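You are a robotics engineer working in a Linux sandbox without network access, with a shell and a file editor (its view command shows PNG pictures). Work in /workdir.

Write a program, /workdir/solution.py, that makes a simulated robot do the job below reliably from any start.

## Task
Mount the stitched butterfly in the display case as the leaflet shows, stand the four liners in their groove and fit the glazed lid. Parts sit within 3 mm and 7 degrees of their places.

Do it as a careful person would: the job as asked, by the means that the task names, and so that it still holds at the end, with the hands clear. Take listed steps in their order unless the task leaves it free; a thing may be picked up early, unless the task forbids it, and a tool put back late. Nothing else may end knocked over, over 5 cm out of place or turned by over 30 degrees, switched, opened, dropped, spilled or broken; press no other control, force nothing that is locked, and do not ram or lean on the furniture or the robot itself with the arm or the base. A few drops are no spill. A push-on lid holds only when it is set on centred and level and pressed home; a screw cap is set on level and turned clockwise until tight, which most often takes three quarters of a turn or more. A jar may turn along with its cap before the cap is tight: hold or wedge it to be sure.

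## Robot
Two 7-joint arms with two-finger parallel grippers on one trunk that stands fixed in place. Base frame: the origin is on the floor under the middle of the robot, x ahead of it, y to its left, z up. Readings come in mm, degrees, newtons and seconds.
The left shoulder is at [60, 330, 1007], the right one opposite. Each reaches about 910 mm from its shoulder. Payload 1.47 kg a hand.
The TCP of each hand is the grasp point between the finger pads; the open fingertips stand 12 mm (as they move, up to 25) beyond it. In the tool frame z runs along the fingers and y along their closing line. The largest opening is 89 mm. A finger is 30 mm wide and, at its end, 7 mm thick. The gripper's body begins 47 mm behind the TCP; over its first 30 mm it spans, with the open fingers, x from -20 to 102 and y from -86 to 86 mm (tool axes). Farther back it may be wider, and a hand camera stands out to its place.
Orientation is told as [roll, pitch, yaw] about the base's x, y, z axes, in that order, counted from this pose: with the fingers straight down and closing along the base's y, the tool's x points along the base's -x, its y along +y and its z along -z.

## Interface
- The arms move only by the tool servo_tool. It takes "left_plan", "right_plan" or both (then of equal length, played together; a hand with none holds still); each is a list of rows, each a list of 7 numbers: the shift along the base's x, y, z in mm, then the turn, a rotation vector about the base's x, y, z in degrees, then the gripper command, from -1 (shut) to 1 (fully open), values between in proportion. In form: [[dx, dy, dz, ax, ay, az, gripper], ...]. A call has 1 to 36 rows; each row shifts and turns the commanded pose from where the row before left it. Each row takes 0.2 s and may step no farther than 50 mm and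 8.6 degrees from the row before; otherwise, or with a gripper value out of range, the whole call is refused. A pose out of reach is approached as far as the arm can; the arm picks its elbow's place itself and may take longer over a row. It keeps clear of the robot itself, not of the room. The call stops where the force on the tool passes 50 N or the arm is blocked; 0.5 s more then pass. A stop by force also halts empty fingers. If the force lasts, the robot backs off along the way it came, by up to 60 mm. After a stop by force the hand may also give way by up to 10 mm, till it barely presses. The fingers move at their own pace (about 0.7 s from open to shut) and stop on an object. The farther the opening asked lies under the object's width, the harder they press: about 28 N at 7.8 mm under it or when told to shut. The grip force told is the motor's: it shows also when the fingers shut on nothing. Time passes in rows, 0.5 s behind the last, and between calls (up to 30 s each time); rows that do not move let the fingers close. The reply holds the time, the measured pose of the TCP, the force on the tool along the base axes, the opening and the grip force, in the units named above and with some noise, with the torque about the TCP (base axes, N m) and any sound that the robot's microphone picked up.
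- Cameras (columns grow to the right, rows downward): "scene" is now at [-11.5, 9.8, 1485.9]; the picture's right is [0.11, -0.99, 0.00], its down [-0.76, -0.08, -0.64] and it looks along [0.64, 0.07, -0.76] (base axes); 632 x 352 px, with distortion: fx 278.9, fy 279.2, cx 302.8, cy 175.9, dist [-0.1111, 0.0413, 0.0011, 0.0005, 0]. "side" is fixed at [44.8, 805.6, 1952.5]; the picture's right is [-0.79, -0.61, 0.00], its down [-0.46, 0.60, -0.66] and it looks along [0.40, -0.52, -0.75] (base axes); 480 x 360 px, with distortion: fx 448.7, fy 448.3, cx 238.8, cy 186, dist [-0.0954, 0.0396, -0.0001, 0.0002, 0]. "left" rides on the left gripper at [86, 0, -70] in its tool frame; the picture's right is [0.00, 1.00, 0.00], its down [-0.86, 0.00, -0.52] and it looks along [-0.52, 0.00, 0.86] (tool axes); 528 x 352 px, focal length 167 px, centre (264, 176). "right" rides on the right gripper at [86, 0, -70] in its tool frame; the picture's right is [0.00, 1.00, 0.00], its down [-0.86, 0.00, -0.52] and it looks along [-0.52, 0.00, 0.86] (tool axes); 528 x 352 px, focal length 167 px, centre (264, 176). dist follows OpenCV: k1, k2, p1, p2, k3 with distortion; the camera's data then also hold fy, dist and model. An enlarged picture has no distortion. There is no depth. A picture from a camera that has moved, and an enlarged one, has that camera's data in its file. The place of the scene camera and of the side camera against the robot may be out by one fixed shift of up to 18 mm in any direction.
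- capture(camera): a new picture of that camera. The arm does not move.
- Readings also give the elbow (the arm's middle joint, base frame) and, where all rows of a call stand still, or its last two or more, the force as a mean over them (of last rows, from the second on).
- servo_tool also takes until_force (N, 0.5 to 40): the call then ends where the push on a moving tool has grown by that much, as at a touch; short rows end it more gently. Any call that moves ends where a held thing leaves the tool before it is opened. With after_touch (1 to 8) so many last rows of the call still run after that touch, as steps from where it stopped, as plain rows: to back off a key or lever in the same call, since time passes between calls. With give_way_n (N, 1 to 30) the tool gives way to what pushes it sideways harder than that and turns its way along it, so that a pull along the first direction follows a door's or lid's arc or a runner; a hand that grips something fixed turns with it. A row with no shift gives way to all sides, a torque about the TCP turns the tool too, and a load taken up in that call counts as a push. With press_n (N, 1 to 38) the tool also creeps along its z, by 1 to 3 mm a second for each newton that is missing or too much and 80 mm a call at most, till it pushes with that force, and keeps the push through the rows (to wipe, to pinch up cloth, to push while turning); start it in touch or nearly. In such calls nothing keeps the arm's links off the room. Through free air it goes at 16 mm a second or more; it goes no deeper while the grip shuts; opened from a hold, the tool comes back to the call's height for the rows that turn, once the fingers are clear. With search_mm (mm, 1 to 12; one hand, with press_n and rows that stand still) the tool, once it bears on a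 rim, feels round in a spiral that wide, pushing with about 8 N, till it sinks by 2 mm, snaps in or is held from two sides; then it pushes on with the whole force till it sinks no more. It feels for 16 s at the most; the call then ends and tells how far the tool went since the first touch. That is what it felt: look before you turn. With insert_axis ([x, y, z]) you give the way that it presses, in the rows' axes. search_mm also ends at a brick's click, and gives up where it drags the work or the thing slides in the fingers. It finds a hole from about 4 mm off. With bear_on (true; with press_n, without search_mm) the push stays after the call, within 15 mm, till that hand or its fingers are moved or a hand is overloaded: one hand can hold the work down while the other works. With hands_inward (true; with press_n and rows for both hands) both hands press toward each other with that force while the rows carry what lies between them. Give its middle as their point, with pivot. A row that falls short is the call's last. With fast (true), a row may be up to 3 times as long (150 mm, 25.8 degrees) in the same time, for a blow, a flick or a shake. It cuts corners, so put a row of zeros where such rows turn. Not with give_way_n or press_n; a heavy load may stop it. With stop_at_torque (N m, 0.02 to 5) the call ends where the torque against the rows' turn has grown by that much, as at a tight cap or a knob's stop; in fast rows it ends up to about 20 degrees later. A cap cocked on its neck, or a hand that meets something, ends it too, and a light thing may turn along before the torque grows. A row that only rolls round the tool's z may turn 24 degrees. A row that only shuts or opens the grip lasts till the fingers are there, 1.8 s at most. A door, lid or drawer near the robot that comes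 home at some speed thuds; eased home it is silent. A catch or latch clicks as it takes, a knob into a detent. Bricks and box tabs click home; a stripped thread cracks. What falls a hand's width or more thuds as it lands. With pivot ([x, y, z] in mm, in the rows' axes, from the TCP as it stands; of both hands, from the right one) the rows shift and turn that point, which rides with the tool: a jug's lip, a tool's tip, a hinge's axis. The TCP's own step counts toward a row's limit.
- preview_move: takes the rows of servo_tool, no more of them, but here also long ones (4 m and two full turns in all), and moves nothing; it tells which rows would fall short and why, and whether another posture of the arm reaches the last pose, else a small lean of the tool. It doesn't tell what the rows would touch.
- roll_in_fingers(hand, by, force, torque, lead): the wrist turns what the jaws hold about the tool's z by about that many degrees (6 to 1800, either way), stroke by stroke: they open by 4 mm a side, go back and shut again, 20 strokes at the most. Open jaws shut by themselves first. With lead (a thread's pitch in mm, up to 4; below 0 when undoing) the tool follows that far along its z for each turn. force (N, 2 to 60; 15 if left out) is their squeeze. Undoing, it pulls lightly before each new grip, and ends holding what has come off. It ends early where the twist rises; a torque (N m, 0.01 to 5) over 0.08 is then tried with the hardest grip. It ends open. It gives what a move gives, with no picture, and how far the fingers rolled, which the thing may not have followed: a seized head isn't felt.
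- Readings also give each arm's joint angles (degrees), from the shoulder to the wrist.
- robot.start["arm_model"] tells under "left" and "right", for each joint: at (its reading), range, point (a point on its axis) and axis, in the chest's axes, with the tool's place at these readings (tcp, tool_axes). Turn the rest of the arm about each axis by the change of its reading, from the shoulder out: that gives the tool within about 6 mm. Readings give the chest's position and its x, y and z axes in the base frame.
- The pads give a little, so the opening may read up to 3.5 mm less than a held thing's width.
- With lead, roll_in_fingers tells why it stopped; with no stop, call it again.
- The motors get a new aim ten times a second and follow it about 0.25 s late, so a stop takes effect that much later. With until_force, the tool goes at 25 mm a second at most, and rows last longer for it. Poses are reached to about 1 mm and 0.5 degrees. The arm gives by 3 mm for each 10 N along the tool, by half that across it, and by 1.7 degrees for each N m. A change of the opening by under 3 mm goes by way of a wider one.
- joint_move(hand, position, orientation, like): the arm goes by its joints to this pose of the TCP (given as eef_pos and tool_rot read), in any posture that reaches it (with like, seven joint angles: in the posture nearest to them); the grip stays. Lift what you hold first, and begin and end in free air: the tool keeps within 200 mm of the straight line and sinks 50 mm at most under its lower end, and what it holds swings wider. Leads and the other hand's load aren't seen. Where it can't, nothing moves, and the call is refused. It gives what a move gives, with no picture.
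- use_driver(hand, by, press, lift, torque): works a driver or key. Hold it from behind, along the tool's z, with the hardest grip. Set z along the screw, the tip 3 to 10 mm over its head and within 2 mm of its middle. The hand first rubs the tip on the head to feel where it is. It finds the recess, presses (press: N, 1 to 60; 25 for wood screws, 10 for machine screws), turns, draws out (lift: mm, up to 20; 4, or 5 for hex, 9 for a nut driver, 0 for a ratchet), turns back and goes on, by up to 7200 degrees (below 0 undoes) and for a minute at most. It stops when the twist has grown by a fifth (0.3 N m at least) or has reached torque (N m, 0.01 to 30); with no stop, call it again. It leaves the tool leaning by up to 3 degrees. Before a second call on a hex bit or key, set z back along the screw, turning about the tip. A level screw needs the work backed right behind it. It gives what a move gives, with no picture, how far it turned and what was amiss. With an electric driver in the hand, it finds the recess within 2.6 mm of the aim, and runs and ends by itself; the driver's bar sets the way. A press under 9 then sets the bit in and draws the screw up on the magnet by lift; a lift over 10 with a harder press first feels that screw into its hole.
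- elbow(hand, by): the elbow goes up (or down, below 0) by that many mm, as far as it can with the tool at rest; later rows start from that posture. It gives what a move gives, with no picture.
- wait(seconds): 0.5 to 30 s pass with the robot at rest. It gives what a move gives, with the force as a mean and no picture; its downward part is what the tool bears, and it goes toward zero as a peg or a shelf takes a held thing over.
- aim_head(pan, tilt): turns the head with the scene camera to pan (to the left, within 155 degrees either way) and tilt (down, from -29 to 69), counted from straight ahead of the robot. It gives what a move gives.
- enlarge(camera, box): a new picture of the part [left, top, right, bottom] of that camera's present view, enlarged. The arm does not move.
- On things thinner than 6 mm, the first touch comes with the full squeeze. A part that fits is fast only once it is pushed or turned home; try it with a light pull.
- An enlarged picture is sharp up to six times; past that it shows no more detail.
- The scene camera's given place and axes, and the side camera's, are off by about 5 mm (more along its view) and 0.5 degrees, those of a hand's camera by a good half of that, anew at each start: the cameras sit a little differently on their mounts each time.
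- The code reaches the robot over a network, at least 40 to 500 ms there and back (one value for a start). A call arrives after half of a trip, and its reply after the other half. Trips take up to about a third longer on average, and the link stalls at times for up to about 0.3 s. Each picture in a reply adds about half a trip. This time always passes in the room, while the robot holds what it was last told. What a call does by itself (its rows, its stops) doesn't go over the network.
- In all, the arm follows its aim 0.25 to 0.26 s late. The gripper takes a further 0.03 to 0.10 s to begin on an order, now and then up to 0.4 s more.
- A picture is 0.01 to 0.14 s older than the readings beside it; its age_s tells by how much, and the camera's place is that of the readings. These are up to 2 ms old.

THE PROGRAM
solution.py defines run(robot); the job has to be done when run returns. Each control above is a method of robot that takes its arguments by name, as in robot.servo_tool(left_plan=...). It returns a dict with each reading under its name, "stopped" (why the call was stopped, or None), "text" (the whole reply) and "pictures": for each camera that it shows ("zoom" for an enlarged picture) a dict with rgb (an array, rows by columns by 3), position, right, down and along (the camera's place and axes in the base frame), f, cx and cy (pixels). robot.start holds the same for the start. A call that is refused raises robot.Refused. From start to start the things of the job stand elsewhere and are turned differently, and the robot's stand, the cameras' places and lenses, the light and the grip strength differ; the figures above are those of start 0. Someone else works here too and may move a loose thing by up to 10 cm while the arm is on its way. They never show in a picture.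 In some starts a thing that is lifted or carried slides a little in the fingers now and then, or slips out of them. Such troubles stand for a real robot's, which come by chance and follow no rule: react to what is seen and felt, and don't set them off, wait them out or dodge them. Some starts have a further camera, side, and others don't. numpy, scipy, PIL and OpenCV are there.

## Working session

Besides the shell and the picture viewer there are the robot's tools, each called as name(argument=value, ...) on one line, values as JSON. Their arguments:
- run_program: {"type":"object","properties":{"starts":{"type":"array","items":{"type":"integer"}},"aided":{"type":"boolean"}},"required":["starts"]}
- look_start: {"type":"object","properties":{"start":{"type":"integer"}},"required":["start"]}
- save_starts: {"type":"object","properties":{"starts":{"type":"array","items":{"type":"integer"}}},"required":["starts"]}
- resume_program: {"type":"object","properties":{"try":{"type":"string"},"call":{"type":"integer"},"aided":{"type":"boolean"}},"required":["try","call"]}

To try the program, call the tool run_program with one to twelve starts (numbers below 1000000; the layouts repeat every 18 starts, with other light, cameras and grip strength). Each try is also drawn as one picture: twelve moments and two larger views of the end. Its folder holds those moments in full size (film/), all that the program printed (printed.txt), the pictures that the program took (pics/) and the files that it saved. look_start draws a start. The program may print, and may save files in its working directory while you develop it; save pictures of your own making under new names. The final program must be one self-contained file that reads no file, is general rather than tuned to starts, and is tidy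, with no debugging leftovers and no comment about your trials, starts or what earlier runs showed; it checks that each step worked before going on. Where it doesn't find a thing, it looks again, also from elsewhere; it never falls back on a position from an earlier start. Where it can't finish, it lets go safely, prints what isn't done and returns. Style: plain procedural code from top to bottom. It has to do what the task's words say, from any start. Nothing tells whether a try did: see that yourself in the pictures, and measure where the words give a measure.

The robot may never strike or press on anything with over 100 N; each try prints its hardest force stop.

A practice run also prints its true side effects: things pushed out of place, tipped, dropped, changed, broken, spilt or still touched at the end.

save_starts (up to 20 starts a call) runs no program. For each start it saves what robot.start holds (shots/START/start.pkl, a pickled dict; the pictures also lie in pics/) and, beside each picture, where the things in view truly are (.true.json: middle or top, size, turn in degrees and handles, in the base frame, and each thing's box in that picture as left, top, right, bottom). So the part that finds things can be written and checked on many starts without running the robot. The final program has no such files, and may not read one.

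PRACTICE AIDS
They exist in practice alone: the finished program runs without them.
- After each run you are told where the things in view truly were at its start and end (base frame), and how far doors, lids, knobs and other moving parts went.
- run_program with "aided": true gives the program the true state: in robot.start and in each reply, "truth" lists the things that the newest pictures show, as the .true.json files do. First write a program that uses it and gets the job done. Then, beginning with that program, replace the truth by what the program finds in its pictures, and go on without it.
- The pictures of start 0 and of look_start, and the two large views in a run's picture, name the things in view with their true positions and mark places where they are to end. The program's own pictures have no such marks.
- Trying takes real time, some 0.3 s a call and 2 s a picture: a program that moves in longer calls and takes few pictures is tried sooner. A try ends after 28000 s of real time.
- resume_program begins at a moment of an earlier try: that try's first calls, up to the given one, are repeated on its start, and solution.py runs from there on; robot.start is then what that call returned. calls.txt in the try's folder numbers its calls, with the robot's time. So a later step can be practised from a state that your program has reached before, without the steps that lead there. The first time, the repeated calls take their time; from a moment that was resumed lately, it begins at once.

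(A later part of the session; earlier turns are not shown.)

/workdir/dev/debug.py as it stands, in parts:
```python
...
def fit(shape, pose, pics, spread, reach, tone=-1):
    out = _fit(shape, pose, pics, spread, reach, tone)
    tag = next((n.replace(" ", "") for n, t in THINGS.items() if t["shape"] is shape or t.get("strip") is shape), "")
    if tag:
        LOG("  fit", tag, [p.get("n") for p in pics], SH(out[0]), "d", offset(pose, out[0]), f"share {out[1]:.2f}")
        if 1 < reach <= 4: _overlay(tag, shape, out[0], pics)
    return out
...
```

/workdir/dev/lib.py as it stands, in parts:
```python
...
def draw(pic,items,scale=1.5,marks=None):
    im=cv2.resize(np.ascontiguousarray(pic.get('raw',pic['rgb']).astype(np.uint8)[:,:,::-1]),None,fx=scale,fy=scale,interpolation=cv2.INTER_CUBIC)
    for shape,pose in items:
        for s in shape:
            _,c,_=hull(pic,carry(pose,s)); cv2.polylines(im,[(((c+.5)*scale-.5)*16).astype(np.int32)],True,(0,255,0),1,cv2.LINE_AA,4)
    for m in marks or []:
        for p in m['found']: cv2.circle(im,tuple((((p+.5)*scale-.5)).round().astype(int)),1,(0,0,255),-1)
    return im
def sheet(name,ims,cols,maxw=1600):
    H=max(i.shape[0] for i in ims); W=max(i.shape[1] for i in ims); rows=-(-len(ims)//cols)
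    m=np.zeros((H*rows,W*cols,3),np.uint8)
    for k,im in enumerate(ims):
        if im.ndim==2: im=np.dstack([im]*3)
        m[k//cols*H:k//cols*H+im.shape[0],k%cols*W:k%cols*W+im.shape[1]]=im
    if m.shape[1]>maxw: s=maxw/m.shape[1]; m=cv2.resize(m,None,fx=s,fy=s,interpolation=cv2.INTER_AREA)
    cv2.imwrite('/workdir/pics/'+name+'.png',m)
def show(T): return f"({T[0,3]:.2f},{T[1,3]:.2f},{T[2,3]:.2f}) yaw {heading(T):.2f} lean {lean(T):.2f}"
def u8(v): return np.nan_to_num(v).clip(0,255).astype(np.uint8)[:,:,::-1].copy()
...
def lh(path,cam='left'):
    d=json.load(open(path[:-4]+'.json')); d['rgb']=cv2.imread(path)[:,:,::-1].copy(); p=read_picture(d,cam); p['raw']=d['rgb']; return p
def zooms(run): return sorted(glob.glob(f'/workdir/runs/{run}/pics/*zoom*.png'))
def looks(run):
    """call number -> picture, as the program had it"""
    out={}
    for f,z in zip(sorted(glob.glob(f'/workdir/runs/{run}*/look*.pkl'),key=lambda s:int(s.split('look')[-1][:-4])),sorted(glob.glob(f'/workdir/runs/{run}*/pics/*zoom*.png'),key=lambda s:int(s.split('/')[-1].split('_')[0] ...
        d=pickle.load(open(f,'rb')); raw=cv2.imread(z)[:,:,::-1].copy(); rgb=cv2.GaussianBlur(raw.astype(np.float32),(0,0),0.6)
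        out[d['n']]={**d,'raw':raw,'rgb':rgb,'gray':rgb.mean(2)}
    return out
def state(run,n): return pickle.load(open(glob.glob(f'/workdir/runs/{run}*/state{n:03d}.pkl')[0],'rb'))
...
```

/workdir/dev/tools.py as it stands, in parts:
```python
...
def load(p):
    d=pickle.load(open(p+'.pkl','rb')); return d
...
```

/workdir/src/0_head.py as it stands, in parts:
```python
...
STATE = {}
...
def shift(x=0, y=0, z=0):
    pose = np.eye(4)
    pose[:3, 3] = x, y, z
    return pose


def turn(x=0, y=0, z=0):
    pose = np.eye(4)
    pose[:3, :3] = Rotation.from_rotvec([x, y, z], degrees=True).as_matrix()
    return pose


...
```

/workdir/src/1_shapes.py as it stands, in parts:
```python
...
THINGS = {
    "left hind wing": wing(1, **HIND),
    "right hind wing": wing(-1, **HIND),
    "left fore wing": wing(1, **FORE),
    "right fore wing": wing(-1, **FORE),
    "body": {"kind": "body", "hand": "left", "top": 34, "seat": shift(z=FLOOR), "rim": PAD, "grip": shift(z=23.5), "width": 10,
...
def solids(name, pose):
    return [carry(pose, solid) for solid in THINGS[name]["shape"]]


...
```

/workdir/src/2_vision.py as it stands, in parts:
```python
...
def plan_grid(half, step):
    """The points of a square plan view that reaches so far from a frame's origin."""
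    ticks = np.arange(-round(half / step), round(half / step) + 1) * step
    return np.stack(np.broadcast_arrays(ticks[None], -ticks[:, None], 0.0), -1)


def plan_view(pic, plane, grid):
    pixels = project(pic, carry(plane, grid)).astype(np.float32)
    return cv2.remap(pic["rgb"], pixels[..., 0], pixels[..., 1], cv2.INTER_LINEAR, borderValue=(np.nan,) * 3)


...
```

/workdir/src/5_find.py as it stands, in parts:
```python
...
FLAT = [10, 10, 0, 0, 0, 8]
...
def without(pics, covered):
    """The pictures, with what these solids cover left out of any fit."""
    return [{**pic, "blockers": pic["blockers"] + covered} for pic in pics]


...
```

```bash
cd /workdir/runs; cut -c1-230 010_start5/log.txt | sed -n '/> mount/,$p' | grep -v "fit case\|surface\|read_wing\|> follow_wing\|identify_w" | cut -c1-200 | head -190
```

```text
[67] > mount [left hind wing,right hind wing]
[67]  > find_part [left hind wing,right hind wing]
[68]     . l 9 [ 121.7 -288.8  -61.5] g89  (481.1,150.7,959.6|-89.8,25.2) F [-0.4, -0.3, -0.7] M [-0.05, -0.01, -0.01] w 88.8 0.1
[70]      . l 8 [-104.6  -46.1 -141.7] g89  (377.5,105.3,817.8|-125.7,29.9) F [-0.2, -0.7, -0.7] M [0.03, -0.04, 0.03] w 88.8 0.1
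[72]      . l 5 [ 41.3 -31.   20.3] g89  (418.7,73.4,838.0|-125.5,10.0) F [1.3, 1.2, 0.4] M [-0.01, 0.02, -0.01] w 88.8 0.1
[73]  < find_part [left hind wing,(416.1,78.9,746.2|-88.0,0.2)] 
[73]  > take_hold left hind wing left (-0.9,5.2,35.8|-8.5,0.0) 35 19
[74]     . l 7 [  2.7   6.5 -39.5] g48  (421.3,80.3,799.7|-96.4,0.3) F [0.1, -1.8, -0.4] M [-0.03, -0.01, -0.02] w 48.5 0.1
[75]   < follow_wing (416.3,78.8,746.2|-87.9,0.2) 
[76]     . l 3 [ 0.2 -0.3 -5.2] g48  (421.4,80.2,794.2|-96.4,0.2) F [0.5, 0.7, -1.2] M [0.0, -0.04, 0.0] w 48.5 0.0
[77]     . l 5 [  0.1  -0.2 -12.2] g48 {'until_force': 5} (421.8,80.1,782.4|-96.5,0.3) F [0.1, -0.3, -0.2] M [-0.01, 0.0, 0.0] w 48.5 0.0
[78]     . l 3 [0. 0. 0.] g26  (421.7,80.1,782.3|-96.5,0.3) F [0.5, -0.8, -0.2] M [-0.01, 0.0, -0.01] w 35.0 25.1
[78]  < take_hold True 
[79]    . l 5 [ 0.  0. 14.] g26  (421.2,80.2,795.2|-96.5,0.3) F [-0.3, 0.5, -0.1] M [-0.03, -0.01, 0.0] w 35.0 25.5
[79]  > insert left hind wing left (1.7,-5.3,-36.1|8.6,0.3)
[80]     . l 12 [  98.7 -154.2    0.4] g26  (519.1,-73.8,796.1|-98.0,0.4) F [-0.8, -0.4, 0.6] M [0.0, 0.01, -0.01] w 35.0 25.2
[80]   > watch left hind wing left (1.7,-5.3,-36.1|8.6,0.3)
[81]      T hind wing[513, -75, 770]y-89t1 wing board[460, 146, 747]y-88t0
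[82]    < follow_wing (513.3,-74.2,760.2|-88.1,1.0) 
[82]   < watch (2.6,-4.3,-35.8|9.9,1.3) [  2.65  -4.32 -35.81  -1.32   0.17   9.87]
[83]     . l 3 [-0.8  0.8 -5.2] g26  (519.3,-73.9,791.0|-99.3,1.3) F [-0.2, -0.2, 0.0] M [0.0, 0.01, 0.01] w 35.0 25.6
[84]     . l 3 [-1.   0.9 -0.1] g26  (518.2,-72.9,791.0|-99.3,1.3) F [-0.3, -0.6, 0.2] M [0.01, 0.0, 0.01] w 35.0 25.6
[85]     . l 9 [  0.    0.  -12.6] g26 {'until_force': 9} (518.6,-72.2,790.2|-99.3,1.3) F [-0.4, 0.3, 1.5] M [0.04, -0.03, 0.02] w 35.0 25.4 stopped in row 5 (left hand): the force on the tool changed
[86]     . l 1 [0.  0.  5.2] g26  (518.4,-72.0,795.2|-99.3,1.3) F [-0.1, -0.2, 0.6] M [0.0, -0.02, 0.0] w 35.0 25.0
[86]  > insert left hind wing left (1.7,-5.3,-36.1|8.6,0.3)
[87]     . l 2 [ 1.4 -2.   0.4] g26  (519.2,-74.5,795.9|-98.3,0.4) F [0.2, -0.4, 0.3] M [-0.01, -0.03, 0.03] w 35.0 25.7
[87]   > watch left hind wing left (1.7,-5.3,-36.1|8.6,0.3)
[88]      T hind wing[513, -76, 769]y-89t1
[89]    < follow_wing (513.3,-74.5,760.1|-88.5,1.0) 
[89]   < watch (2.6,-4.4,-35.8|9.9,1.4) [  2.65  -4.36 -35.85  -1.35   0.17   9.86]
[90]     . l 3 [-0.6  1.2 -5. ] g26  (518.5,-72.9,790.4|-99.3,1.4) F [-0.4, 0.5, -0.7] M [0.01, -0.02, -0.03] w 35.0 25.5
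[91]     . l 3 [ 0.1 -0.4  0.5] g26  (518.5,-73.0,790.4|-99.3,1.4) F [0.4, 0.4, -0.3] M [-0.01, -0.01, -0.02] w 35.0 25.3
[92]     . l 8 [  0.   0. -12.] g26 {'until_force': 9} (519.4,-74.2,782.3|-99.4,1.3) F [-2.2, 2.0, 4.8] M [-0.04, 0.07, -0.01] w 35.0 25.2
[92]  < insert True 
[93]    . l 3 [0. 0. 0.] g40  (519.3,-74.1,782.3|-99.3,1.3) F [-0.2, 0.2, -0.4] M [-0.01, -0.01, 0.02] w 39.5 0.0
[94]    . l 5 [ 0.  0. 25.] g40  (519.2,-73.3,804.3|-99.3,1.4) F [0.1, 0.1, 0.2] M [0.01, 0.0, -0.05] w 39.5 0.1
[94]  > press_home left hind wing left (-0.9,5.2,35.8|-8.5,0.0)
[95]     . l 2 [-4.5 -2.1 -3.2] g0  (514.8,-75.9,801.0|-98.4,0.3) F [-0.5, 0.2, 0.2] M [0.01, -0.01, -0.01] w 0.0 21.0
[96]     . l 10 [ -0.1   0.5 -17.9] g0 {'until_force': 15} (514.8,-75.6,789.1|-98.0,0.2) F [-3.2, 3.5, 10.3] M [0.07, 0.12, 0.02] w 0.0 19.8
[97]     . l 2 [ 0.  0. 20.] g0  (514.3,-74.4,802.8|-97.9,0.3) F [0.3, -1.1, -0.5] M [-0.03, 0.03, 0.03] w 0.0 20.9
[97]  > check_seated left hind wing left
[98]     . l 7 [-30.2 -24.7  57.1] g89  (484.2,-99.0,860.5|-89.8,25.1) F [1.4, 0.0, 0.3] M [0.02, 0.02, 0.01] w 88.7 0.0
[99]     T display case[533, -100, 756]y-90t0 hind wing[513, -75, 755]y-90t0
[100]   < follow_wing (513.6,-74.1,745.9|-89.7,0.6) 
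[100]  < check_seated True 
[100] < mount left hind wing 
[100] > mount [right hind wing]
[100]  > find_part [right hind wing]
[101]     . l 7 [ -3.  250.8  99.4] g89  (481.4,150.8,960.1|-90.1,24.9) F [0.4, 0.6, 0.1] M [-0.02, -0.02, -0.01] w 88.7 0.0
[103]      . l 7 [-116.5   79.  -142.2] g89  (366.4,230.3,817.4|-108.4,30.0) F [-0.1, -0.1, -0.6] M [-0.01, -0.03, -0.01] w 88.7 0.1
[105]      . l 5 [ 47.9 -16.9  20.7] g89  (412.6,214.8,838.2|-108.3,10.1) F [0.2, 0.2, -0.5] M [-0.02, 0.01, 0.02] w 88.7 0.1
[106]  < find_part [right hind wing,(412.5,211.2,746.0|-88.0,0.2)] 
[106]  > take_hold right hind wing left (0.9,5.2,35.8|8.5,0.0) 35 19
[107]     . l 7 [  5.   -4.2 -39.9] g48  (418.2,208.9,799.5|-79.4,0.3) F [0.5, 0.4, 0.1] M [-0.02, -0.01, -0.02] w 47.6 0.1
[108]   < follow_wing (412.7,210.6,745.8|-88.0,0.1) 
[109]     . l 3 [-0.3  1.1 -5.4] g48  (417.5,210.7,793.3|-79.5,0.3) F [0.3, -1.0, 0.0] M [-0.03, 0.01, 0.0] w 47.6 0.0
[110]     . l 4 [  0.4  -0.7 -11.7] g48 {'until_force': 5} (417.8,210.0,781.7|-79.4,0.4) F [0.5, -0.1, 0.4] M [-0.03, 0.01, -0.03] w 47.6 0.1
[111]     . l 3 [0. 0. 0.] g26  (417.8,210.0,781.7|-79.4,0.4) F [0.0, -0.9, 0.1] M [-0.02, 0.02, -0.01] w 34.8 25.2
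[111]  < take_hold True 
[112]    . l 5 [ 0.  0. 14.] g26  (418.3,210.3,795.9|-79.4,0.4) F [-0.9, 0.2, -0.4] M [0.01, 0.01, 0.04] w 34.8 25.6
[112]  > insert right hind wing left (-1.7,-4.7,-35.9|-8.6,0.3)
[113]     . l 17 [ 100.8 -335.2   -0.5] g26  (519.8,-124.5,794.5|-81.2,0.3) F [-1.3, 0.2, 0.3] M [-0.01, 0.0, -0.01] w 34.8 25.8
[113]   > watch right hind wing left (-1.7,-4.7,-35.9|-8.6,0.3)
[114]      T hind wing[513, -124, 769]y-91t0
[115]    < follow_wing (513.8,-122.8,759.5|-90.2,0.3) 
[115]   < watch (-0.9,-3.9,-34.8|-9.0,0.4) [ -0.87  -3.92 -34.82   0.31   0.3   -9.03]
[116]     . l 3 [-1.4  0.8 -4.7] g26  (517.5,-123.3,789.5|-80.7,0.3) F [-0.3, 0.5, -0.3] M [0.01, -0.02, 0.0] w 34.8 25.4
[117]     . l 3 [ 0.9 -0.4  0.3] g26  (518.5,-124.6,790.5|-80.7,0.3) F [-1.4, -0.6, 0.1] M [-0.02, -0.02, 0.02] w 34.8 25.8
[118]     . l 3 [-0.1  0.9 -0.7] g26  (518.6,-123.4,789.7|-80.2,0.7) F [-1.1, 0.4, 0.5] M [-0.02, 0.0, -0.02] w 34.8 25.5
[119]     . l 9 [  0.    0.  -12.4] g26 {'until_force': 9} (518.7,-123.5,787.0|-80.2,0.8) F [-1.1, 0.5, 0.5] M [0.02, 0.01, 0.0] w 34.8 25.8 stopped in row 8 (left hand): the force on the tool changed
[120]     . l 1 [0.  0.  7.3] g26  (518.1,-123.5,794.9|-80.2,0.3) F [0.7, 0.6, 0.5] M [-0.01, -0.01, -0.03] w 34.8 25.0
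[120]  > insert right hind wing left (-1.7,-4.7,-35.9|-8.6,0.3)
[121]     . l 2 [ 1.3 -1.1  0.5] g26  (519.7,-125.4,795.9|-81.1,0.5) F [0.7, -0.7, 0.1] M [0.0, -0.02, -0.03] w 34.8 25.7
[121]   > watch right hind wing left (-1.7,-4.7,-35.9|-8.6,0.3)
[122]      T display case[532, -98, 756]y-90t0 hind wing[512, -73, 755]y-90t0 hind wing[513, -124, 770]y-91t0
[123]      T hind wing[513, -124, 770]y-90t0
[123]    < follow_wing (513.8,-123.4,761.0|-90.1,0.1) 
[123]   < watch (-0.9,-3.9,-34.8|-9.0,0.4) [ -0.86  -3.92 -34.8    0.3    0.28  -9.01]
[124]     . l 3 [-2.8  3.4 -6.1] g26  (517.1,-121.2,789.0|-80.6,0.4) F [0.7, -0.3, -0.3] M [0.01, 0.0, 0.02] w 34.8 25.3
[125]     . l 3 [-0.2 -0.8  0.8] g26  (516.9,-122.0,790.3|-80.6,0.4) F [0.5, 0.5, -0.8] M [-0.03, 0.02, -0.04] w 34.8 25.7
[126]     . l 9 [  0.   0. -13.] g26 {'until_force': 9} (517.0,-122.2,780.6|-80.6,0.4) F [-1.8, 2.0, 6.9] M [0.05, 0.09, 0.02] w 34.8 25.4
[126]  < insert True 
[127]    . l 3 [0. 0. 0.] g40  (517.0,-122.0,780.6|-80.6,0.4) F [0.2, 0.5, -0.7] M [-0.01, -0.02, 0.0] w 39.9 0.0
[128]    . l 5 [ 0.  0. 25.] g40  (516.5,-121.5,802.3|-80.6,0.4) F [0.5, -0.2, 0.1] M [0.0, -0.03, -0.01] w 39.9 0.1
[128]  > press_home right hind wing left (0.9,5.2,35.8|8.5,0.0)
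[129]     . l 2 [-3.7 -0.4 -1.2] g0  (513.1,-122.3,801.1|-81.0,0.3) F [0.0, 1.3, -0.7] M [0.01, -0.02, 0.0] w 0.1 20.8
[130]     . l 11 [ -0.3   0.4 -18. ] g0 {'until_force': 15} (513.5,-123.2,789.3|-81.2,0.1) F [-2.9, 1.6, 8.6] M [0.03, 0.19, -0.05] w 0.1 19.8
[131]     . l 2 [ 0.  0. 20.] g0  (512.5,-121.5,802.8|-81.1,0.3) F [0.5, -0.5, 0.3] M [-0.05, 0.01, 0.0] w 0.1 21.2
[131]  > check_seated right hind wing left
[132]     . l 7 [-30.8  25.4  57.1] g89  (482.2,-96.2,860.3|-89.8,24.9) F [-0.2, -0.2, 0.0] M [0.01, -0.01, -0.01] w 88.5 0.0
[133]     T display case[530, -95, 756]y-90t0 hind wing[510, -70, 755]y-90t0 hind wing[510, -119, 755]y-90t0
[134]   < follow_wing (510.9,-118.4,745.8|-89.8,0.5) 
[134]  < check_seated True 
[134] < mount right hind wing 
[134] > mount [left fore wing,right fore wing]
[134]  > find_part [left fore wing,right fore wing]
[135]     . l 8 [ -2.5 253.2  99.6] g89  (477.3,156.0,959.4|-90.0,25.1) F [0.4, 0.4, -1.1] M [-0.01, -0.02, 0.0] w 88.5 0.0
[137]      . l 7 [ -16.5  -35.4 -134.5] g89  (461.8,121.2,826.1|-117.5,29.9) F [0.7, -0.4, -0.5] M [-0.01, -0.01, 0.0] w 88.5 0.0
[139]      . l 5 [ 45.1 -24.8  19. ] g89  (507.0,96.9,844.0|-118.1,10.1) F [-0.2, -0.3, 0.1] M [-0.02, -0.02, -0.03] w 88.5 0.1
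[140]  < find_part [left fore wing,(505.2,97.6,746.3|-88.0,0.3)] 
[140]  > take_hold left fore wing left (0.2,-2.7,44.7|48.0,0.0) 37.50 26
[141]     . l 14 [ -4.3   0.3 -38.5] g51  (503.6,96.8,805.1|-40.0,0.4) F [0.0, 0.5, 0.7] M [0.0, -0.02, 0.01] w 50.9 0.1
[142]   < follow_wing (505.7,97.9,746.4|-87.9,0.1) 
[143]     . l 3 [-0.7  0.8 -3.5] g51  (502.7,97.9,801.9|-40.0,0.2) F [0.4, -0.3, -0.2] M [0.01, 0.01, -0.04] w 50.9 0.0
[144]     . l 4 [  0.2  -0.3 -10.8] g51 {'until_force': 5} (502.4,96.9,791.3|-39.5,0.1) F [0.8, 0.0, 0.4] M [0.0, -0.03, 0.01] w 50.9 0.1
[145]     . l 3 [0. 0. 0.] g28  (502.4,96.8,791.3|-39.5,0.1) F [0.2, -0.5, 0.1] M [0.02, -0.01, 0.02] w 38.3 21.6
[145]  < take_hold True 
[146]    . l 5 [ 0.  0. 14.] g28  (502.1,96.8,805.1|-39.5,0.2) F [0.0, 0.5, 0.5] M [0.02, 0.03, -0.02] w 38.3 21.6
[146]  > insert left fore wing left (1.8,2.8,-44.9|-48.4,0.1)
[147]     . l 11 [  46.8 -153.5   -0.7] g28  (548.8,-56.5,803.9|-41.6,0.4) F [-0.5, -0.2, -1.1] M [-0.03, 0.0, 0.0] w 38.3 21.4
[147]   > watch left fore wing left (1.8,2.8,-44.9|-48.4,0.1)
[148]      T fore wing[553, -57, 772]y-90t1
[149]    < follow_wing (551.3,-54.6,759.4|-89.8,0.8) 
[149]   < watch (2.7,3.8,-44.5|-48.3,1.2) [  2.71   3.82 -44.46   0.1   -1.28 -48.3 ]
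[150]     . l 3 [-0.6 -0.9 -4.4] g28  (548.6,-57.4,799.8|-41.6,1.1) F [0.3, 0.1, 0.7] M [0.0, 0.01, 0.02] w 38.3 20.8
[151]     . l 9 [  0.    0.  -12.8] g28 {'until_force': 9} (548.6,-58.6,790.9|-41.6,1.1) F [0.6, 0.4, 1.2] M [-0.04, 0.0, 0.02] w 38.3 21.1 stopped in row 9 (left hand): the force on the tool changed 
[151]  < insert True 
[152]    . l 3 [0. 0. 0.] g42  (548.8,-57.5,791.2|-41.6,1.1) F [-0.4, 0.7, 0.0] M [0.0, 0.0, 0.01] w 42.6 0.1
[153]    . l 5 [ 0.  0. 25.] g42  (548.8,-57.5,816.5|-41.6,1.1) F [-0.4, -1.1, -0.2] M [0.01, -0.02, 0.0] w 42.6 0.1
[153]  > press_home left fore wing left (0.2,-2.7,44.7|48.0,0.0)
[154]     . l 2 [ 3.5  2.  -8.4] g0  (551.8,-55.5,807.4|-42.1,0.3) F [-0.5, -0.5, 0.2] M [0.06, 0.0, -0.04] w 0.0 21.1
[155]     . l 10 [  0.5   0.  -17.3] g0 {'until_force': 15} (554.0,-56.7,796.5|-42.1,0.5) F [-2.8, 1.2, 8.9] M [0.09, 0.03, 0.02] w 0.0 19.6
[156]     . l 2 [ 0.  0. 20.] g0  (552.4,-55.8,810.2|-42.1,0.2) F [0.6, -0.4, -0.6] M [-0.02, 0.0, 0.01] w 0.0 20.7
[156]  > check_seated left fore wing left
[157]     . l 12 [-72.4 -37.   49.7] g89  (480.2,-92.8,859.2|-89.9,24.7) F [-0.2, -0.1, -0.4] M [-0.01, 0.01, -0.01] w 88.5 0.0
[158]     T display case[529, -95, 756]y-90t0 hind wing[509, -70, 755]y-90t0 fore wing[552, -58, 759]y-90t0 hind wing[509, -119, 755]y-90t0
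[159]   < follow_wing (550.8,-55.5,746.1|-89.8,0.5) 
[159]  < check_seated True 
[159] < mount left fore wing 
[159] > mount [right fore wing]
[159]  > find_part [right fore wing]
[160]     . l 7 [ -3.1 249.6 100.7] g89  (477.7,156.3,960.1|-89.8,25.0) F [0.4, -0.9, 0.3] M [0.02, 0.02, 0.03] w 88.5 0.0
[162]      . l 6 [ -23.4   57.  -135.2] g89  (454.5,213.9,824.3|-106.8,30.3) F [0.2, 0.4, -0.5] M [0.0, -0.01, 0.03] w 88.5 0.1
[164]      . l 5 [ 49.7 -15.5  20.8] g89  (505.3,197.0,845.8|-106.5,9.8) F [0.1, 0.0, 0.0] M [0.01, 0.0, 0.03] w 88.5 0.0
[165]  < find_part [right fore wing,(502.6,197.8,746.0|-88.2,0.1)] 
[165]  > take_hold right fore wing left (-0.2,-2.7,44.7|-48.0,0.0) 37.50 26
[166]     . l 7 [ -5.5   0.9 -40.7] g51  (498.6,199.5,804.8|-136.2,0.0) F [-0.9, 0.5, -0.6] M [-0.01, 0.02, 0.02] w 50.3 0.1
[167]   < follow_wing (502.7,197.6,746.7|-88.1,0.1) 
[168]     . l 3 [ 1.5 -1.8 -3. ] g51  (501.1,197.1,802.0|-136.2,0.1) F [0.1, -0.1, -0.6] M [0.01, 0.06, -0.01] w 50.3 0.1
[169]     . l 3 [-1.   0.6 -0.2] g51  (499.7,197.5,802.3|-136.2,0.1) F [0.0, -0.1, 0.3] M [-0.01, 0.02, 0.04] w 50.3 0.1
[170]     . l 4 [  0.4   0.2 -11. ] g51 {'until_force': 5} (499.6,198.3,791.1|-136.2,0.5) F [0.1, -0.2, -0.4] M [0.0, 0.01, -0.03] w 50.3 0.0
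[171]     . l 3 [0. 0. 0.] g28  (499.7,198.1,791.2|-135.9,0.5) F [-0.5, 0.0, -0.6] M [0.0, -0.04, 0.01] w 37.9 21.6
[171]  < take_hold True 
[172]    . l 5 [ 0.  0. 14.] g28  (500.3,198.3,805.3|-135.9,0.5) F [0.2, 1.1, -0.2] M [-0.01, 0.05, 0.0] w 37.9 21.7
[172]  > insert right fore wing left (-2.2,2.6,-44.5|47.8,0.4)
[173]     . l 17 [  48.2 -329.8   -1.3] g28  (547.6,-132.2,803.1|-137.2,0.2) F [-0.4, -0.1, -0.8] M [0.0, 0.01, 0.01] w 37.9 21.5
[173]   > watch right fore wing left (-2.2,2.6,-44.5|47.8,0.4)
[174]      T fore wing[552, -133, 772]y-90t0
[175]    < follow_wing (551.0,-133.8,759.0|-90.1,0.4) 
[175]   < watch (-0.6,5.0,-44.1|47.1,0.5) [ -0.57   4.99 -44.08  -0.13   0.5   47.14]
[176]     . l 3 [ 0.1  3.9 -4.1] g28  (547.1,-127.9,799.1|-136.8,0.6) F [-1.3, 0.1, -0.5] M [0.03, -0.03, -0.01] w 37.9 21.3
[177]     . l 3 [ 0.6 -0.4 -0.1] g28  (548.0,-128.0,799.1|-136.8,0.6) F [0.5, 0.2, -0.7] M [0.02, 0.0, 0.04] w 37.9 21.0
[178]     . l 9 [  0.    0.  -12.6] g28 {'until_force': 9} (548.5,-129.3,797.0|-136.8,0.7) F [0.5, -1.2, 0.8] M [-0.07, 0.0, 0.0] w 37.9 21.4 stopped in row 7 (left hand): the force on the tool change
[179]     . l 1 [0.  0.  6.5] g28  (548.4,-127.3,802.7|-136.7,0.6) F [0.3, 0.4, 0.1] M [0.01, -0.01, 0.01] w 37.9 21.6
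[179]  > insert right fore wing left (-2.2,2.6,-44.5|47.8,0.4)
[180]     . l 2 [-0.  -4.   1.3] g28  (548.7,-132.0,804.7|-137.3,0.2) F [-0.6, 0.4, 0.2] M [0.01, 0.0, 0.01] w 37.9 21.2
[180]   > watch right fore wing left (-2.2,2.6,-44.5|47.8,0.4)
[181]      T display case[529, -94, 756]y-90t0 hind wing[509, -69, 755]y-90t0 fore wing[552, -57, 759]y-90t0 fore wing[553, -133, 773]y-90t0
[182]    < follow_wing (551.8,-133.5,760.5|-90.1,0.4) 
[182]   < watch (-0.5,5.0,-44.1|47.1,0.5) [ -0.54   4.96 -44.11  -0.15   0.44  47.13]
[183]     . l 3 [-1.   4.4 -5.6] g28  (547.6,-127.7,799.5|-136.8,0.6) F [-0.4, 0.1, -0.6] M [0.0, 0.0, 0.0] w 37.9 21.4
[184]     . l 9 [  0.    0.  -12.9] g28 {'until_force': 9} (547.8,-128.3,790.7|-136.8,0.6) F [-2.8, 1.5, 6.8] M [0.1, 0.1, 0.03] w 37.9 21.4
[184]  < insert True 
[185]    . l 3 [0. 0. 0.] g42  (547.9,-128.2,790.8|-136.8,0.6) F [0.5, 0.4, -0.3] M [0.01, 0.04, -0.02] w 43.0 0.0
[186]    . l 5 [ 0.  0. 25.] g42  (547.2,-128.0,811.3|-136.8,0.6) F [0.0, -0.2, 0.1] M [0.01, -0.01, -0.03] w 43.0 0.1
[186]  > press_home right fore wing left (-0.2,-2.7,44.7|-48.0,0.0)
[187]     . l 2 [ 4.2 -3.2 -3.2] g0  (551.8,-130.9,808.3|-137.6,0.2) F [-0.3, 0.0, -0.1] M [0.01, -0.01, -0.01] w 0.2 20.4
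[188]     . l 11 [ -0.4  -0.3 -18.2] g0 {'until_force': 15} (552.7,-132.5,796.6|-137.6,0.1) F [-1.3, 1.1, 8.5] M [0.08, 0.1, -0.01] w 0.2 20.0
[189]     . l 2 [ 0.  0. 20.] g0  (551.8,-130.3,810.1|-137.6,0.0) F [-0.1, 0.1, 0.5] M [-0.02, -0.01, 0.01] w 0.2 20.6
[189]  > check_seated right fore wing left
[190]     . l 12 [-73.   38.   49.8] g89  (478.9,-92.9,860.0|-89.9,25.1) F [-0.2, -0.1, 0.2] M [0.01, 0.02, 0.0] w 89.2 0.0
[191]     T display case[529, -93, 756]y-90t0 fore wing[552, -56, 759]y-90t0 hind wing[509, -118, 755]y-90t0 fore wing[553, -130, 759]y-90t0
[192]   < follow_wing (551.8,-130.6,745.9|-90.0,0.1) 
[192]  < check_seated True 
[192] < mount right fore wing 
[192] > mount [body]
[192]  > find_part [body]
[193]     . l 8 [ -2.6 251.   99.9] g89  (476.3,158.8,959.6|-90.1,25.1) F [0.4, 0.1, -1.0] M [0.02, 0.02, 0.01] w 89.2 0.0
[194]   > identify_body (416.0,143.2,739.5|-180.0,0.0)
[195]      . l 7 [-104.9    8.8 -138.7] g89  (371.2,166.9,821.6|-117.9,29.9) F [0.0, 0.3, 0.4] M [-0.04, -0.02, 0.0] w 89.2 0.0
[197]      . l 5 [ 46.3 -23.5  19.5] g89  (417.1,143.3,841.2|-117.6,9.9) F [0.5, -0.1, 0.3] M [-0.02, 0.03, 0.01] w 89.2 0.1
[198]      fit body [196, 198] (421.0,139.2,745.1|159.2,0.0) d [ -2.5    3.66   2.59   0.     0.   -25.84] share 0.09
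[198]      fit body [196, 198] (396.5,141.1,754.3|-167.8,87.7) d [ 9.81 -0.38  6.42  3.24  2.14  4.07] share 0.12
[198]      fit body [196, 198] (446.3,142.5,763.0|175.2,75.6) d [-18.51   2.58   0.17   2.88 -14.21  -8.04] share 0.11
[198]      fit body [196, 198] (410.5,148.9,740.9|62.8,0.0) d [-7.07  1.9  -1.59  0.    0.   57.83] share 0.20
[198]      fit body [196, 198] (440.4,145.9,736.6|-0.6,92.3) d [ -7.84  -3.77   5.77 -14.1   -1.28   8.59] share 0.15
[198]      fit body [196, 198] (391.5,151.2,741.0|12.5,98.7) d [ 3.46  5.87  2.33 10.61  7.26 17.53] share 0.13
[198]   > identify_body (354.0,129.2,739.5|-115.0,0.0)
[199]      . l 6 [-104.6   15.2  -20.3] g89  (312.6,158.8,819.5|-124.2,30.0) F [-0.1, -0.2, 0.2] M [0.01, 0.0, 0.02] w 89.2 0.1
[201]      . l 5 [ 42.9 -29.6  21.6] g89  (356.1,129.9,840.9|-124.5,10.1) F [0.5, 0.5, 0.6] M [0.01, 0.05, 0.0] w 89.2 0.1
```

```bash
cd /workdir/runs; for s in 3 5 8; do grep -A1 "< calibrate" 010_start$s/log.txt | tail -1 | cut -c1-330; done; grep -h "fit case" 010_start3/log.txt | tail -12 | cut -c1-150; grep "^\[189\]" 010_start8/log.txt | head -1 | cut -c150-700;  grep "^\[95\]" 010_start3/log.txt | head -1 | cut -c150-700; cd ../dev; cat > t21.py <<'E'
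from lib import *
st=pickle.load(open('/workdir/shots/8/start.pkl','rb'))
for h in ('left','right'):
    m=st['arm_model'][h]
    for j in m['joints'] if 'joints' in m else []: print(h,j)
    print({k:v for k,v in m.items() if k!='joints'})
L=looks('010_start3'); s=state('010_start3',72); STATE.update(s)
for a,b in ((89,90),(101,102),(111,112)):
    w=STATE['at']['case']@THINGS['right hind wing']['seat']
    bl=solids('right hind wing',shift(z=14)@w)
    for n in (a,b):
        T,sh=fit(THINGS['case']['shape'],STATE['at']['case'],without([L[n]],bl),FLAT,2.5); print(n,L[n]['camera'],show(T),round(sh,2))
sheet('m',[draw(L[n],[(THINGS['case']['shape'],STATE['at']['case'])],1.5) for n in (89,90)],2)
E
python3 t21.py
```

```text
[72]  {'left': array([-2.53,  3.17, -1.47,  0.24, -0.07, -0.18]), 'right': array([ 1.57,  2.37,  0.65,  0.11,  0.15, -0.44]), 'scene': array([-5.37, -1.09, -5.86,  0.09, -0.19,  0.06])} (593.8,-35.5,739.4|-90.6,0.0)
[67]  {'left': array([ 0.68,  1.47,  1.35,  0.05,  0.4 , -0.06]), 'right': array([ 0.18,  3.  ,  2.4 ,  0.09,  0.08, -0.18]), 'scene': array([12.43,  4.32,  4.49,  0.08, -0.46,  0.1 ])} (533.6,-99.7,739.5|-89.5,0.0)
[67]  {'left': array([-0.3 , -0.06, -0.03,  0.07,  0.07, -0.06]), 'right': array([-0.26, -1.69,  0.33, -0.01,  0.34, -0.17]), 'scene': array([ 9.44, -3.23, -5.75,  0.33, -0.39, -0.12])} (591.2,-6.4,739.5|-86.8,0.0)
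[72]     fit case [61] (593.8,-35.5,739.4|-90.6,0.0) d [ 0.   -0.    0.01 -0.    0.   -0.  ] share 0.96
[72]     fit case [63] (593.8,-35.5,739.3|-90.6,0.0) d [ 0.01 -0.01 -0.01  0.   -0.   -0.  ] share 0.99
[72]     fit case [65] (593.8,-35.5,739.4|-90.6,0.0) d [-0.01  0.02  0.02 -0.   -0.    0.  ] share 0.93
[72]     fit case [67] (593.8,-35.5,739.4|-90.6,0.0) d [ 0.   -0.    0.01 -0.    0.    0.  ] share 0.97
[72]     fit case [69] (593.8,-35.5,739.3|-90.6,0.0) d [ 0.01 -0.   -0.   -0.    0.    0.  ] share 1.00
[72]     fit case [72] (593.8,-35.5,739.4|-90.6,0.0) d [ 0.  0.  0. -0.  0. -0.] share 0.96
[87]      fit case [86, 87] (594.0,-35.5,739.4|-90.6,0.0) d [ 0.07  0.2   0.    0.    0.   -0.01] share 0.87
[90]      fit case [89, 90] (594.0,-35.5,739.4|-90.6,0.0) d [-0.01 -0.01  0.    0.    0.    0.02] share 0.87
[99]      fit case [98, 99] (594.5,-35.9,739.4|-90.5,0.0) d [0.39 0.49 0.   0.   0.   0.04] share 0.87
[102]      fit case [101, 102] (594.5,-35.9,739.4|-90.5,0.0) d [0.02 0.01 0.   0.   0.   0.  ] share 0.85
[109]      fit case [108, 109] (594.8,-36.2,739.4|-90.5,0.0) d [0.3  0.25 0.   0.   0.   0.03] share 0.85
[112]      fit case [111, 112] (594.8,-36.3,739.4|-90.5,0.0) d [0.02 0.01 0.   0.   0.   0.01] share 0.86
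ach, approached as far as the arm can: row 15 (row 15: joint 1 at its end (1 is at the shoulder); short by 12.0 mm and 0.0 degrees)
in row 6 (left hand): the force on the tool changed by as much as was asked; the commanded pose now lies on the row's line, as far along as the tool got
{'at': [35.26, -27.81, -16.22, 125.21, -7.57, 81.72, -158.09], 'range': [[-175.0, 175.0], [-116.0, 118.0], [-175.0, 175.0], [-3.0, 181.0], [-175.0, 175.0], [-95.0, 178.0], [-175.0, 175.0]], 'point': [[60.0, 330.0, 0.0], [60.0, 330.0, 0.0], [-51.6, 408.9, 259.2], [-6.7, 395.1, 282.7], [321.8, 273.9, 309.4], [321.8, 273.9, 309.4], [392.3, 245.6, 212.4]], 'axis': [[0.0, 0.0, -1.0], [0.5773, 0.8166, 0.0], [0.3809, -0.2693, -0.8845], [0.3525, 0.9267, -0.1303], [-0.918, 0.3695, 0.1441], [0.3734, 0.9277, 0.0], [0.0, 0.0, 1.0]], 'slides': [False, False, False, False, False, False, False], 'tcp': [392.3, 245.6, 62.6], 'tool_axes': [[-1.0, 0.0001, 0.0], [0.0001, 1.0, 0.0], [0.0, 0.0, -1.0]]}
{'at': [46.77, -8.9, -17.44, 112.7, -2.74, 75.81, -149.8], 'range': [[-175.0, 175.0], [-116.0, 118.0], [-175.0, 175.0], [-3.0, 181.0], [-175.0, 175.0], [-95.0, 178.0], [-175.0, 175.0]], 'point': [[60.0, -330.0, 0.0], [60.0, -330.0, 0.0], [28.9, -363.0, 289.5], [74.3, -337.8, 297.2], [379.6, -164.4, 288.3], [379.6, -164.4, 288.3], [445.3, -126.2, 191.3]], 'axis': [[0.0, 0.0, 1.0], [-0.7286, 0.685, 0.0], [-0.106, -0.1127, 0.988], [-0.4922, 0.8692, 0.0464], [0.838, 0.4876, -0.2452], [-0.5029, 0.8643, 0.0], [-0.0001, 0.0, -1.0]], 'slides': [False, False, False, False, False, False, False], 'tcp': [445.2, -126.2, 41.5], 'tool_axes': [[-1.0, 0.0002, 0.0001], [0.0002, 1.0, 0.0], [-0.0001, 0.0, -1.0]]}
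89 left (593.36,-35.33,739.35) yaw -90.56 lean 0.00 1.0
90 scene (594.04,-35.54,739.35) yaw -90.59 lean 0.00 0.87
101 left (593.49,-36.11,739.35) yaw -90.55 lean 0.00 1.0
102 scene (594.53,-35.92,739.35) yaw -90.53 lean 0.00 0.87
111 left (593.97,-36.26,739.35) yaw -90.57 lean 0.00 1.0
112 scene (594.79,-36.26,739.35) yaw -90.50 lean 0.00 0.87
```

View /workdir/pics/m.png

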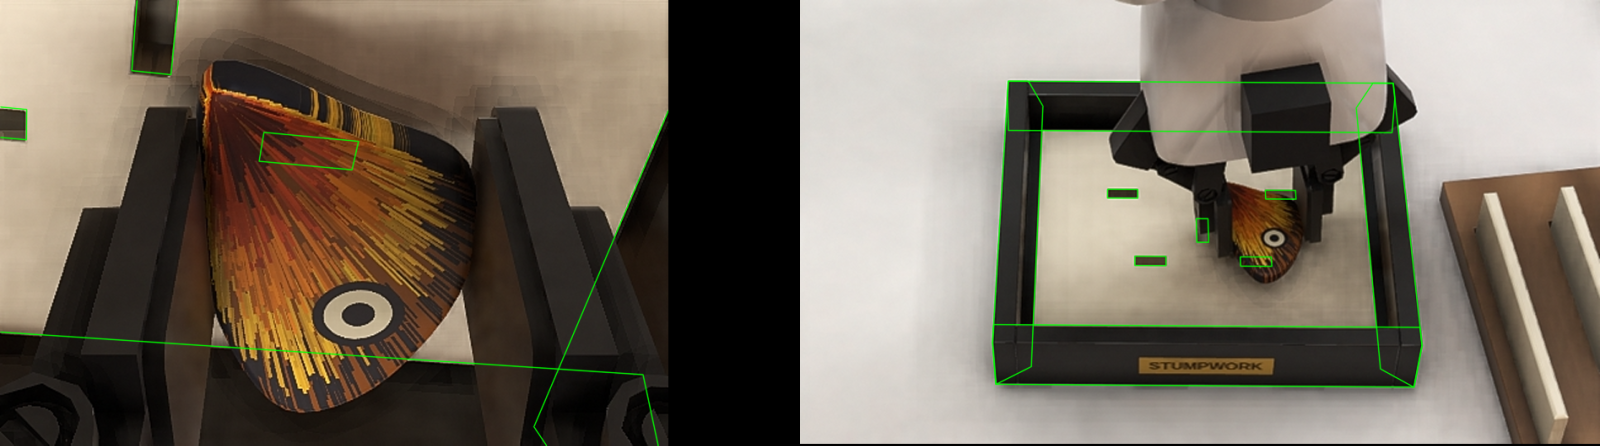

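```bash
cd /workdir/dev; cat > t22.py <<'E'
from lib import *
def front_edge(pic):
    points = np.stack(np.broadcast_arrays(np.arange(200.0, 700, 2)[:, None], np.arange(-600.0, 300, 10), 0.0), -1)
    light = np.nanmedian(plan_view(pic, shift(z=STATE["table"]), points).min(2), 1)
    return points[np.nanargmax(light[6:] - light[:-6]) + 3, 0, 0], light
STATE['table']=740
ims=[]
lay=pickle.load(open('layouts.pkl','rb'))
for r in sorted(glob.glob('/workdir/runs/0*')):
    zs=zooms(r.split('/')[-1])
    for z in zs[:3]:
        d=json.load(open(z[:-4]+'.json'))
        if d['position'][2]>1300:
            p=lh(z,'scene'); e,l=front_edge(p); print(r[-12:],e,np.nan_to_num(l[::12]).astype(int)); ims.append(u8(plan_view(p,shift(600,-100,740)@turn(z=-90),plan_grid(800,3)))[150:400]); break
sheet('m',ims,3)
print(type(lay), list(lay.items())[0] if isinstance(lay,dict) else lay[0])
E
python3 t22.py 2>&1 | cut -c1-900
```

```text
/workdir/dev/t22.py:4: RuntimeWarning: All-NaN slice encountered
  light = np.nanmedian(plan_view(pic, shift(z=STATE["table"]), points).min(2), 1)
Traceback (most recent call last):
  File "/workdir/dev/t22.py", line 14, in <module>
    p=lh(z,'scene'); e,l=front_edge(p); print(r[-12:],e,np.nan_to_num(l[::12]).astype(int)); ims.append(u8(plan_view(p,shift(600,-100,740)@turn(z=-90),plan_grid(800,3)))[150:400]); break
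                         ~~~~~~~~~~^^^
  File "/workdir/dev/t22.py", line 5, in front_edge
    return points[np.nanargmax(light[6:] - light[:-6]) + 3, 0, 0], light
                  ~~~~~~~~~~~~^^^^^^^^^^^^^^^^^^^^^^^^
ValueError: All-NaN slice encountered
```

View /workdir/pics/m.png

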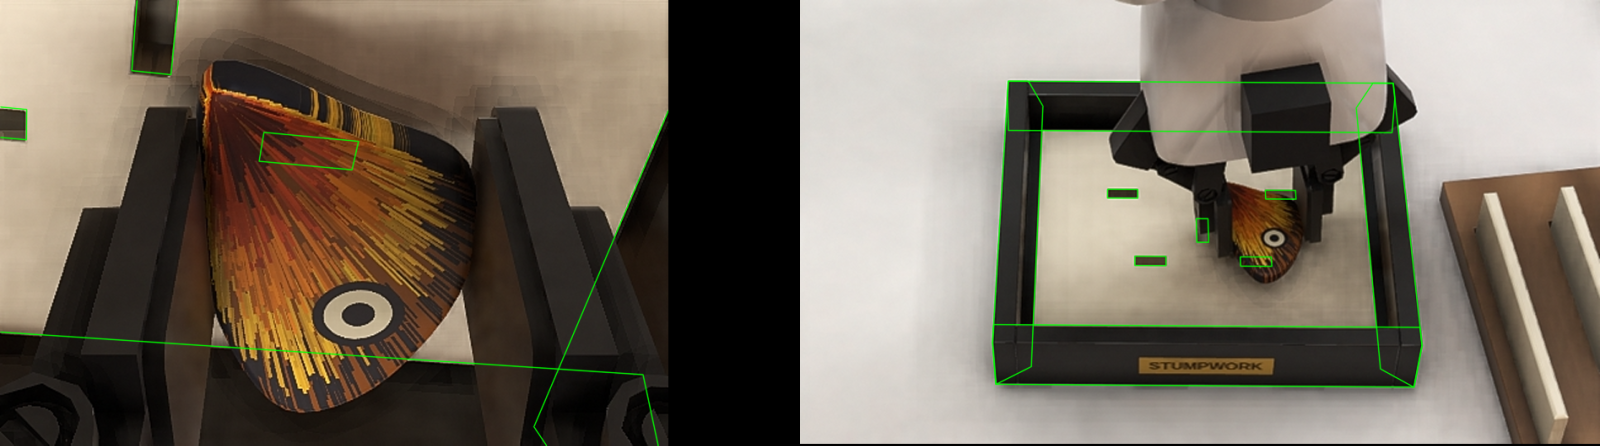

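```bash
cd /workdir/dev; cat > t22.py <<'E'
from lib import *
def front_edge(pic):
    points = np.stack(np.broadcast_arrays(np.arange(200.0, 700, 2)[:, None], np.arange(-500.0, 300, 10), 0.0), -1)
    light = np.median(np.nan_to_num(plan_view(pic, shift(z=STATE["table"]), points)).min(2), 1)
    bright = light > 0.75 * np.percentile(light, 80)
    return points[np.argmax(np.convolve(bright, np.ones(8), "valid") == 8), 0, 0], light
STATE['table']=740
ims=[]
lay=pickle.load(open('layouts.pkl','rb'))
for r in sorted(glob.glob('/workdir/runs/008*')+glob.glob('/workdir/runs/01*')):
    zs=zooms(r.split('/')[-1])
    for z in zs[:3]:
        d=json.load(open(z[:-4]+'.json'))
        if d['position'][2]>1300:
            k=int(r.split('start')[-1])%18
            tr=json.load(open(f'/workdir/shots/{k}/pics/000_side.true.json' if os.path.exists(f'/workdir/shots/{k}/pics/000_side.true.json') else f'/workdir/shots/{k}/pics/000_scene.true.json'))
            b=[t for t in (tr if isinstance(tr,list) else tr['things']) if 'block' in t['name']]
            p=lh(z,'scene'); e,l=front_edge(p); print(r[-12:],e,b and b[0].get('centre',b[0].get('middle')),np.nan_to_num(l[::12]).astype(int)); ims.append(u8(plan_view(p,shift(600,-100,740)@turn(z=-90),plan_grid(800,3)))[150:400]); break
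sheet('m',ims,3)
E
python3 t22.py 2>&1 | cut -c1-200
```

```text
s/008_start0 498.0 [609.0, 25.0, 747.0] [ 75  64  59  58  59  52  62  61  60  48  71  33  72 213 188 126 165 127 142 118  76]
/008_start20 398.0 [508.0, -85.0, 747.0] [ 59  60  61  53  65  65  65  73  91 218 183 179 134  68  73  64 116  93 186 185 185]
/008_start22 392.0 [508.0, -35.0, 747.0] [  0   0  62  54  67  66  67  84 229 235 219 131  60 200  92  87 155  88 121 214 181]
/008_start24 370.0 [473.0, 39.0, 747.0] [ 59  60  67  71  75  77  85 144 246 227 190 226 200 203 202 193 177 228 237 116 181]
/008_start31 466.0 [608.0, -85.0, 747.0] [ 65  60  57  57  56  51  59  57  57  45  64  59  85 205 183  71  73  72  67 169  84]
/008_start33 310.0 [406.0, 113.0, 747.0] [ 42  35  54  53  75 196 183 184 163 108 167 176 179 172 166 189 142 108 109 155 153]
/008_start46 402.0 [508.0, 65.0, 747.0] [ 52  57  61  56  65  67  65  76  85 224 219 173  83 183 179 181 175 150 184 214 195]
/008_start59 344.0 [457.0, -78.0, 747.0] [ 58  61  69  70  71  75 193 220  82 174  99  98 151  95  87 206 228 229 211 208 199]
s/010_start1 450.0 [559.0, -69.0, 747.0] [  0   0   0  61  56  65  64  64  55  62  91 226 218 193 182  71  96 145  80 153  87]
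s/010_start3 446.0 [554.0, -43.0, 747.0] [  0   0   0  62  58  68  66  66  57  62  95 217 189  91  72  82  74 138 129  72 144]
s/010_start5 350.0 [457.0, -78.0, 747.0] [  0   0   0  68  68  69  92 216  96 104  91 168  86  89 113 112 208 226 208 201 206]
s/010_start8 390.0 [504.0, 4.0, 747.0] [  0   0   0  52  66  68  65  81 220 220 214 177 149 180 180 176 157  97 193 209 182]
```

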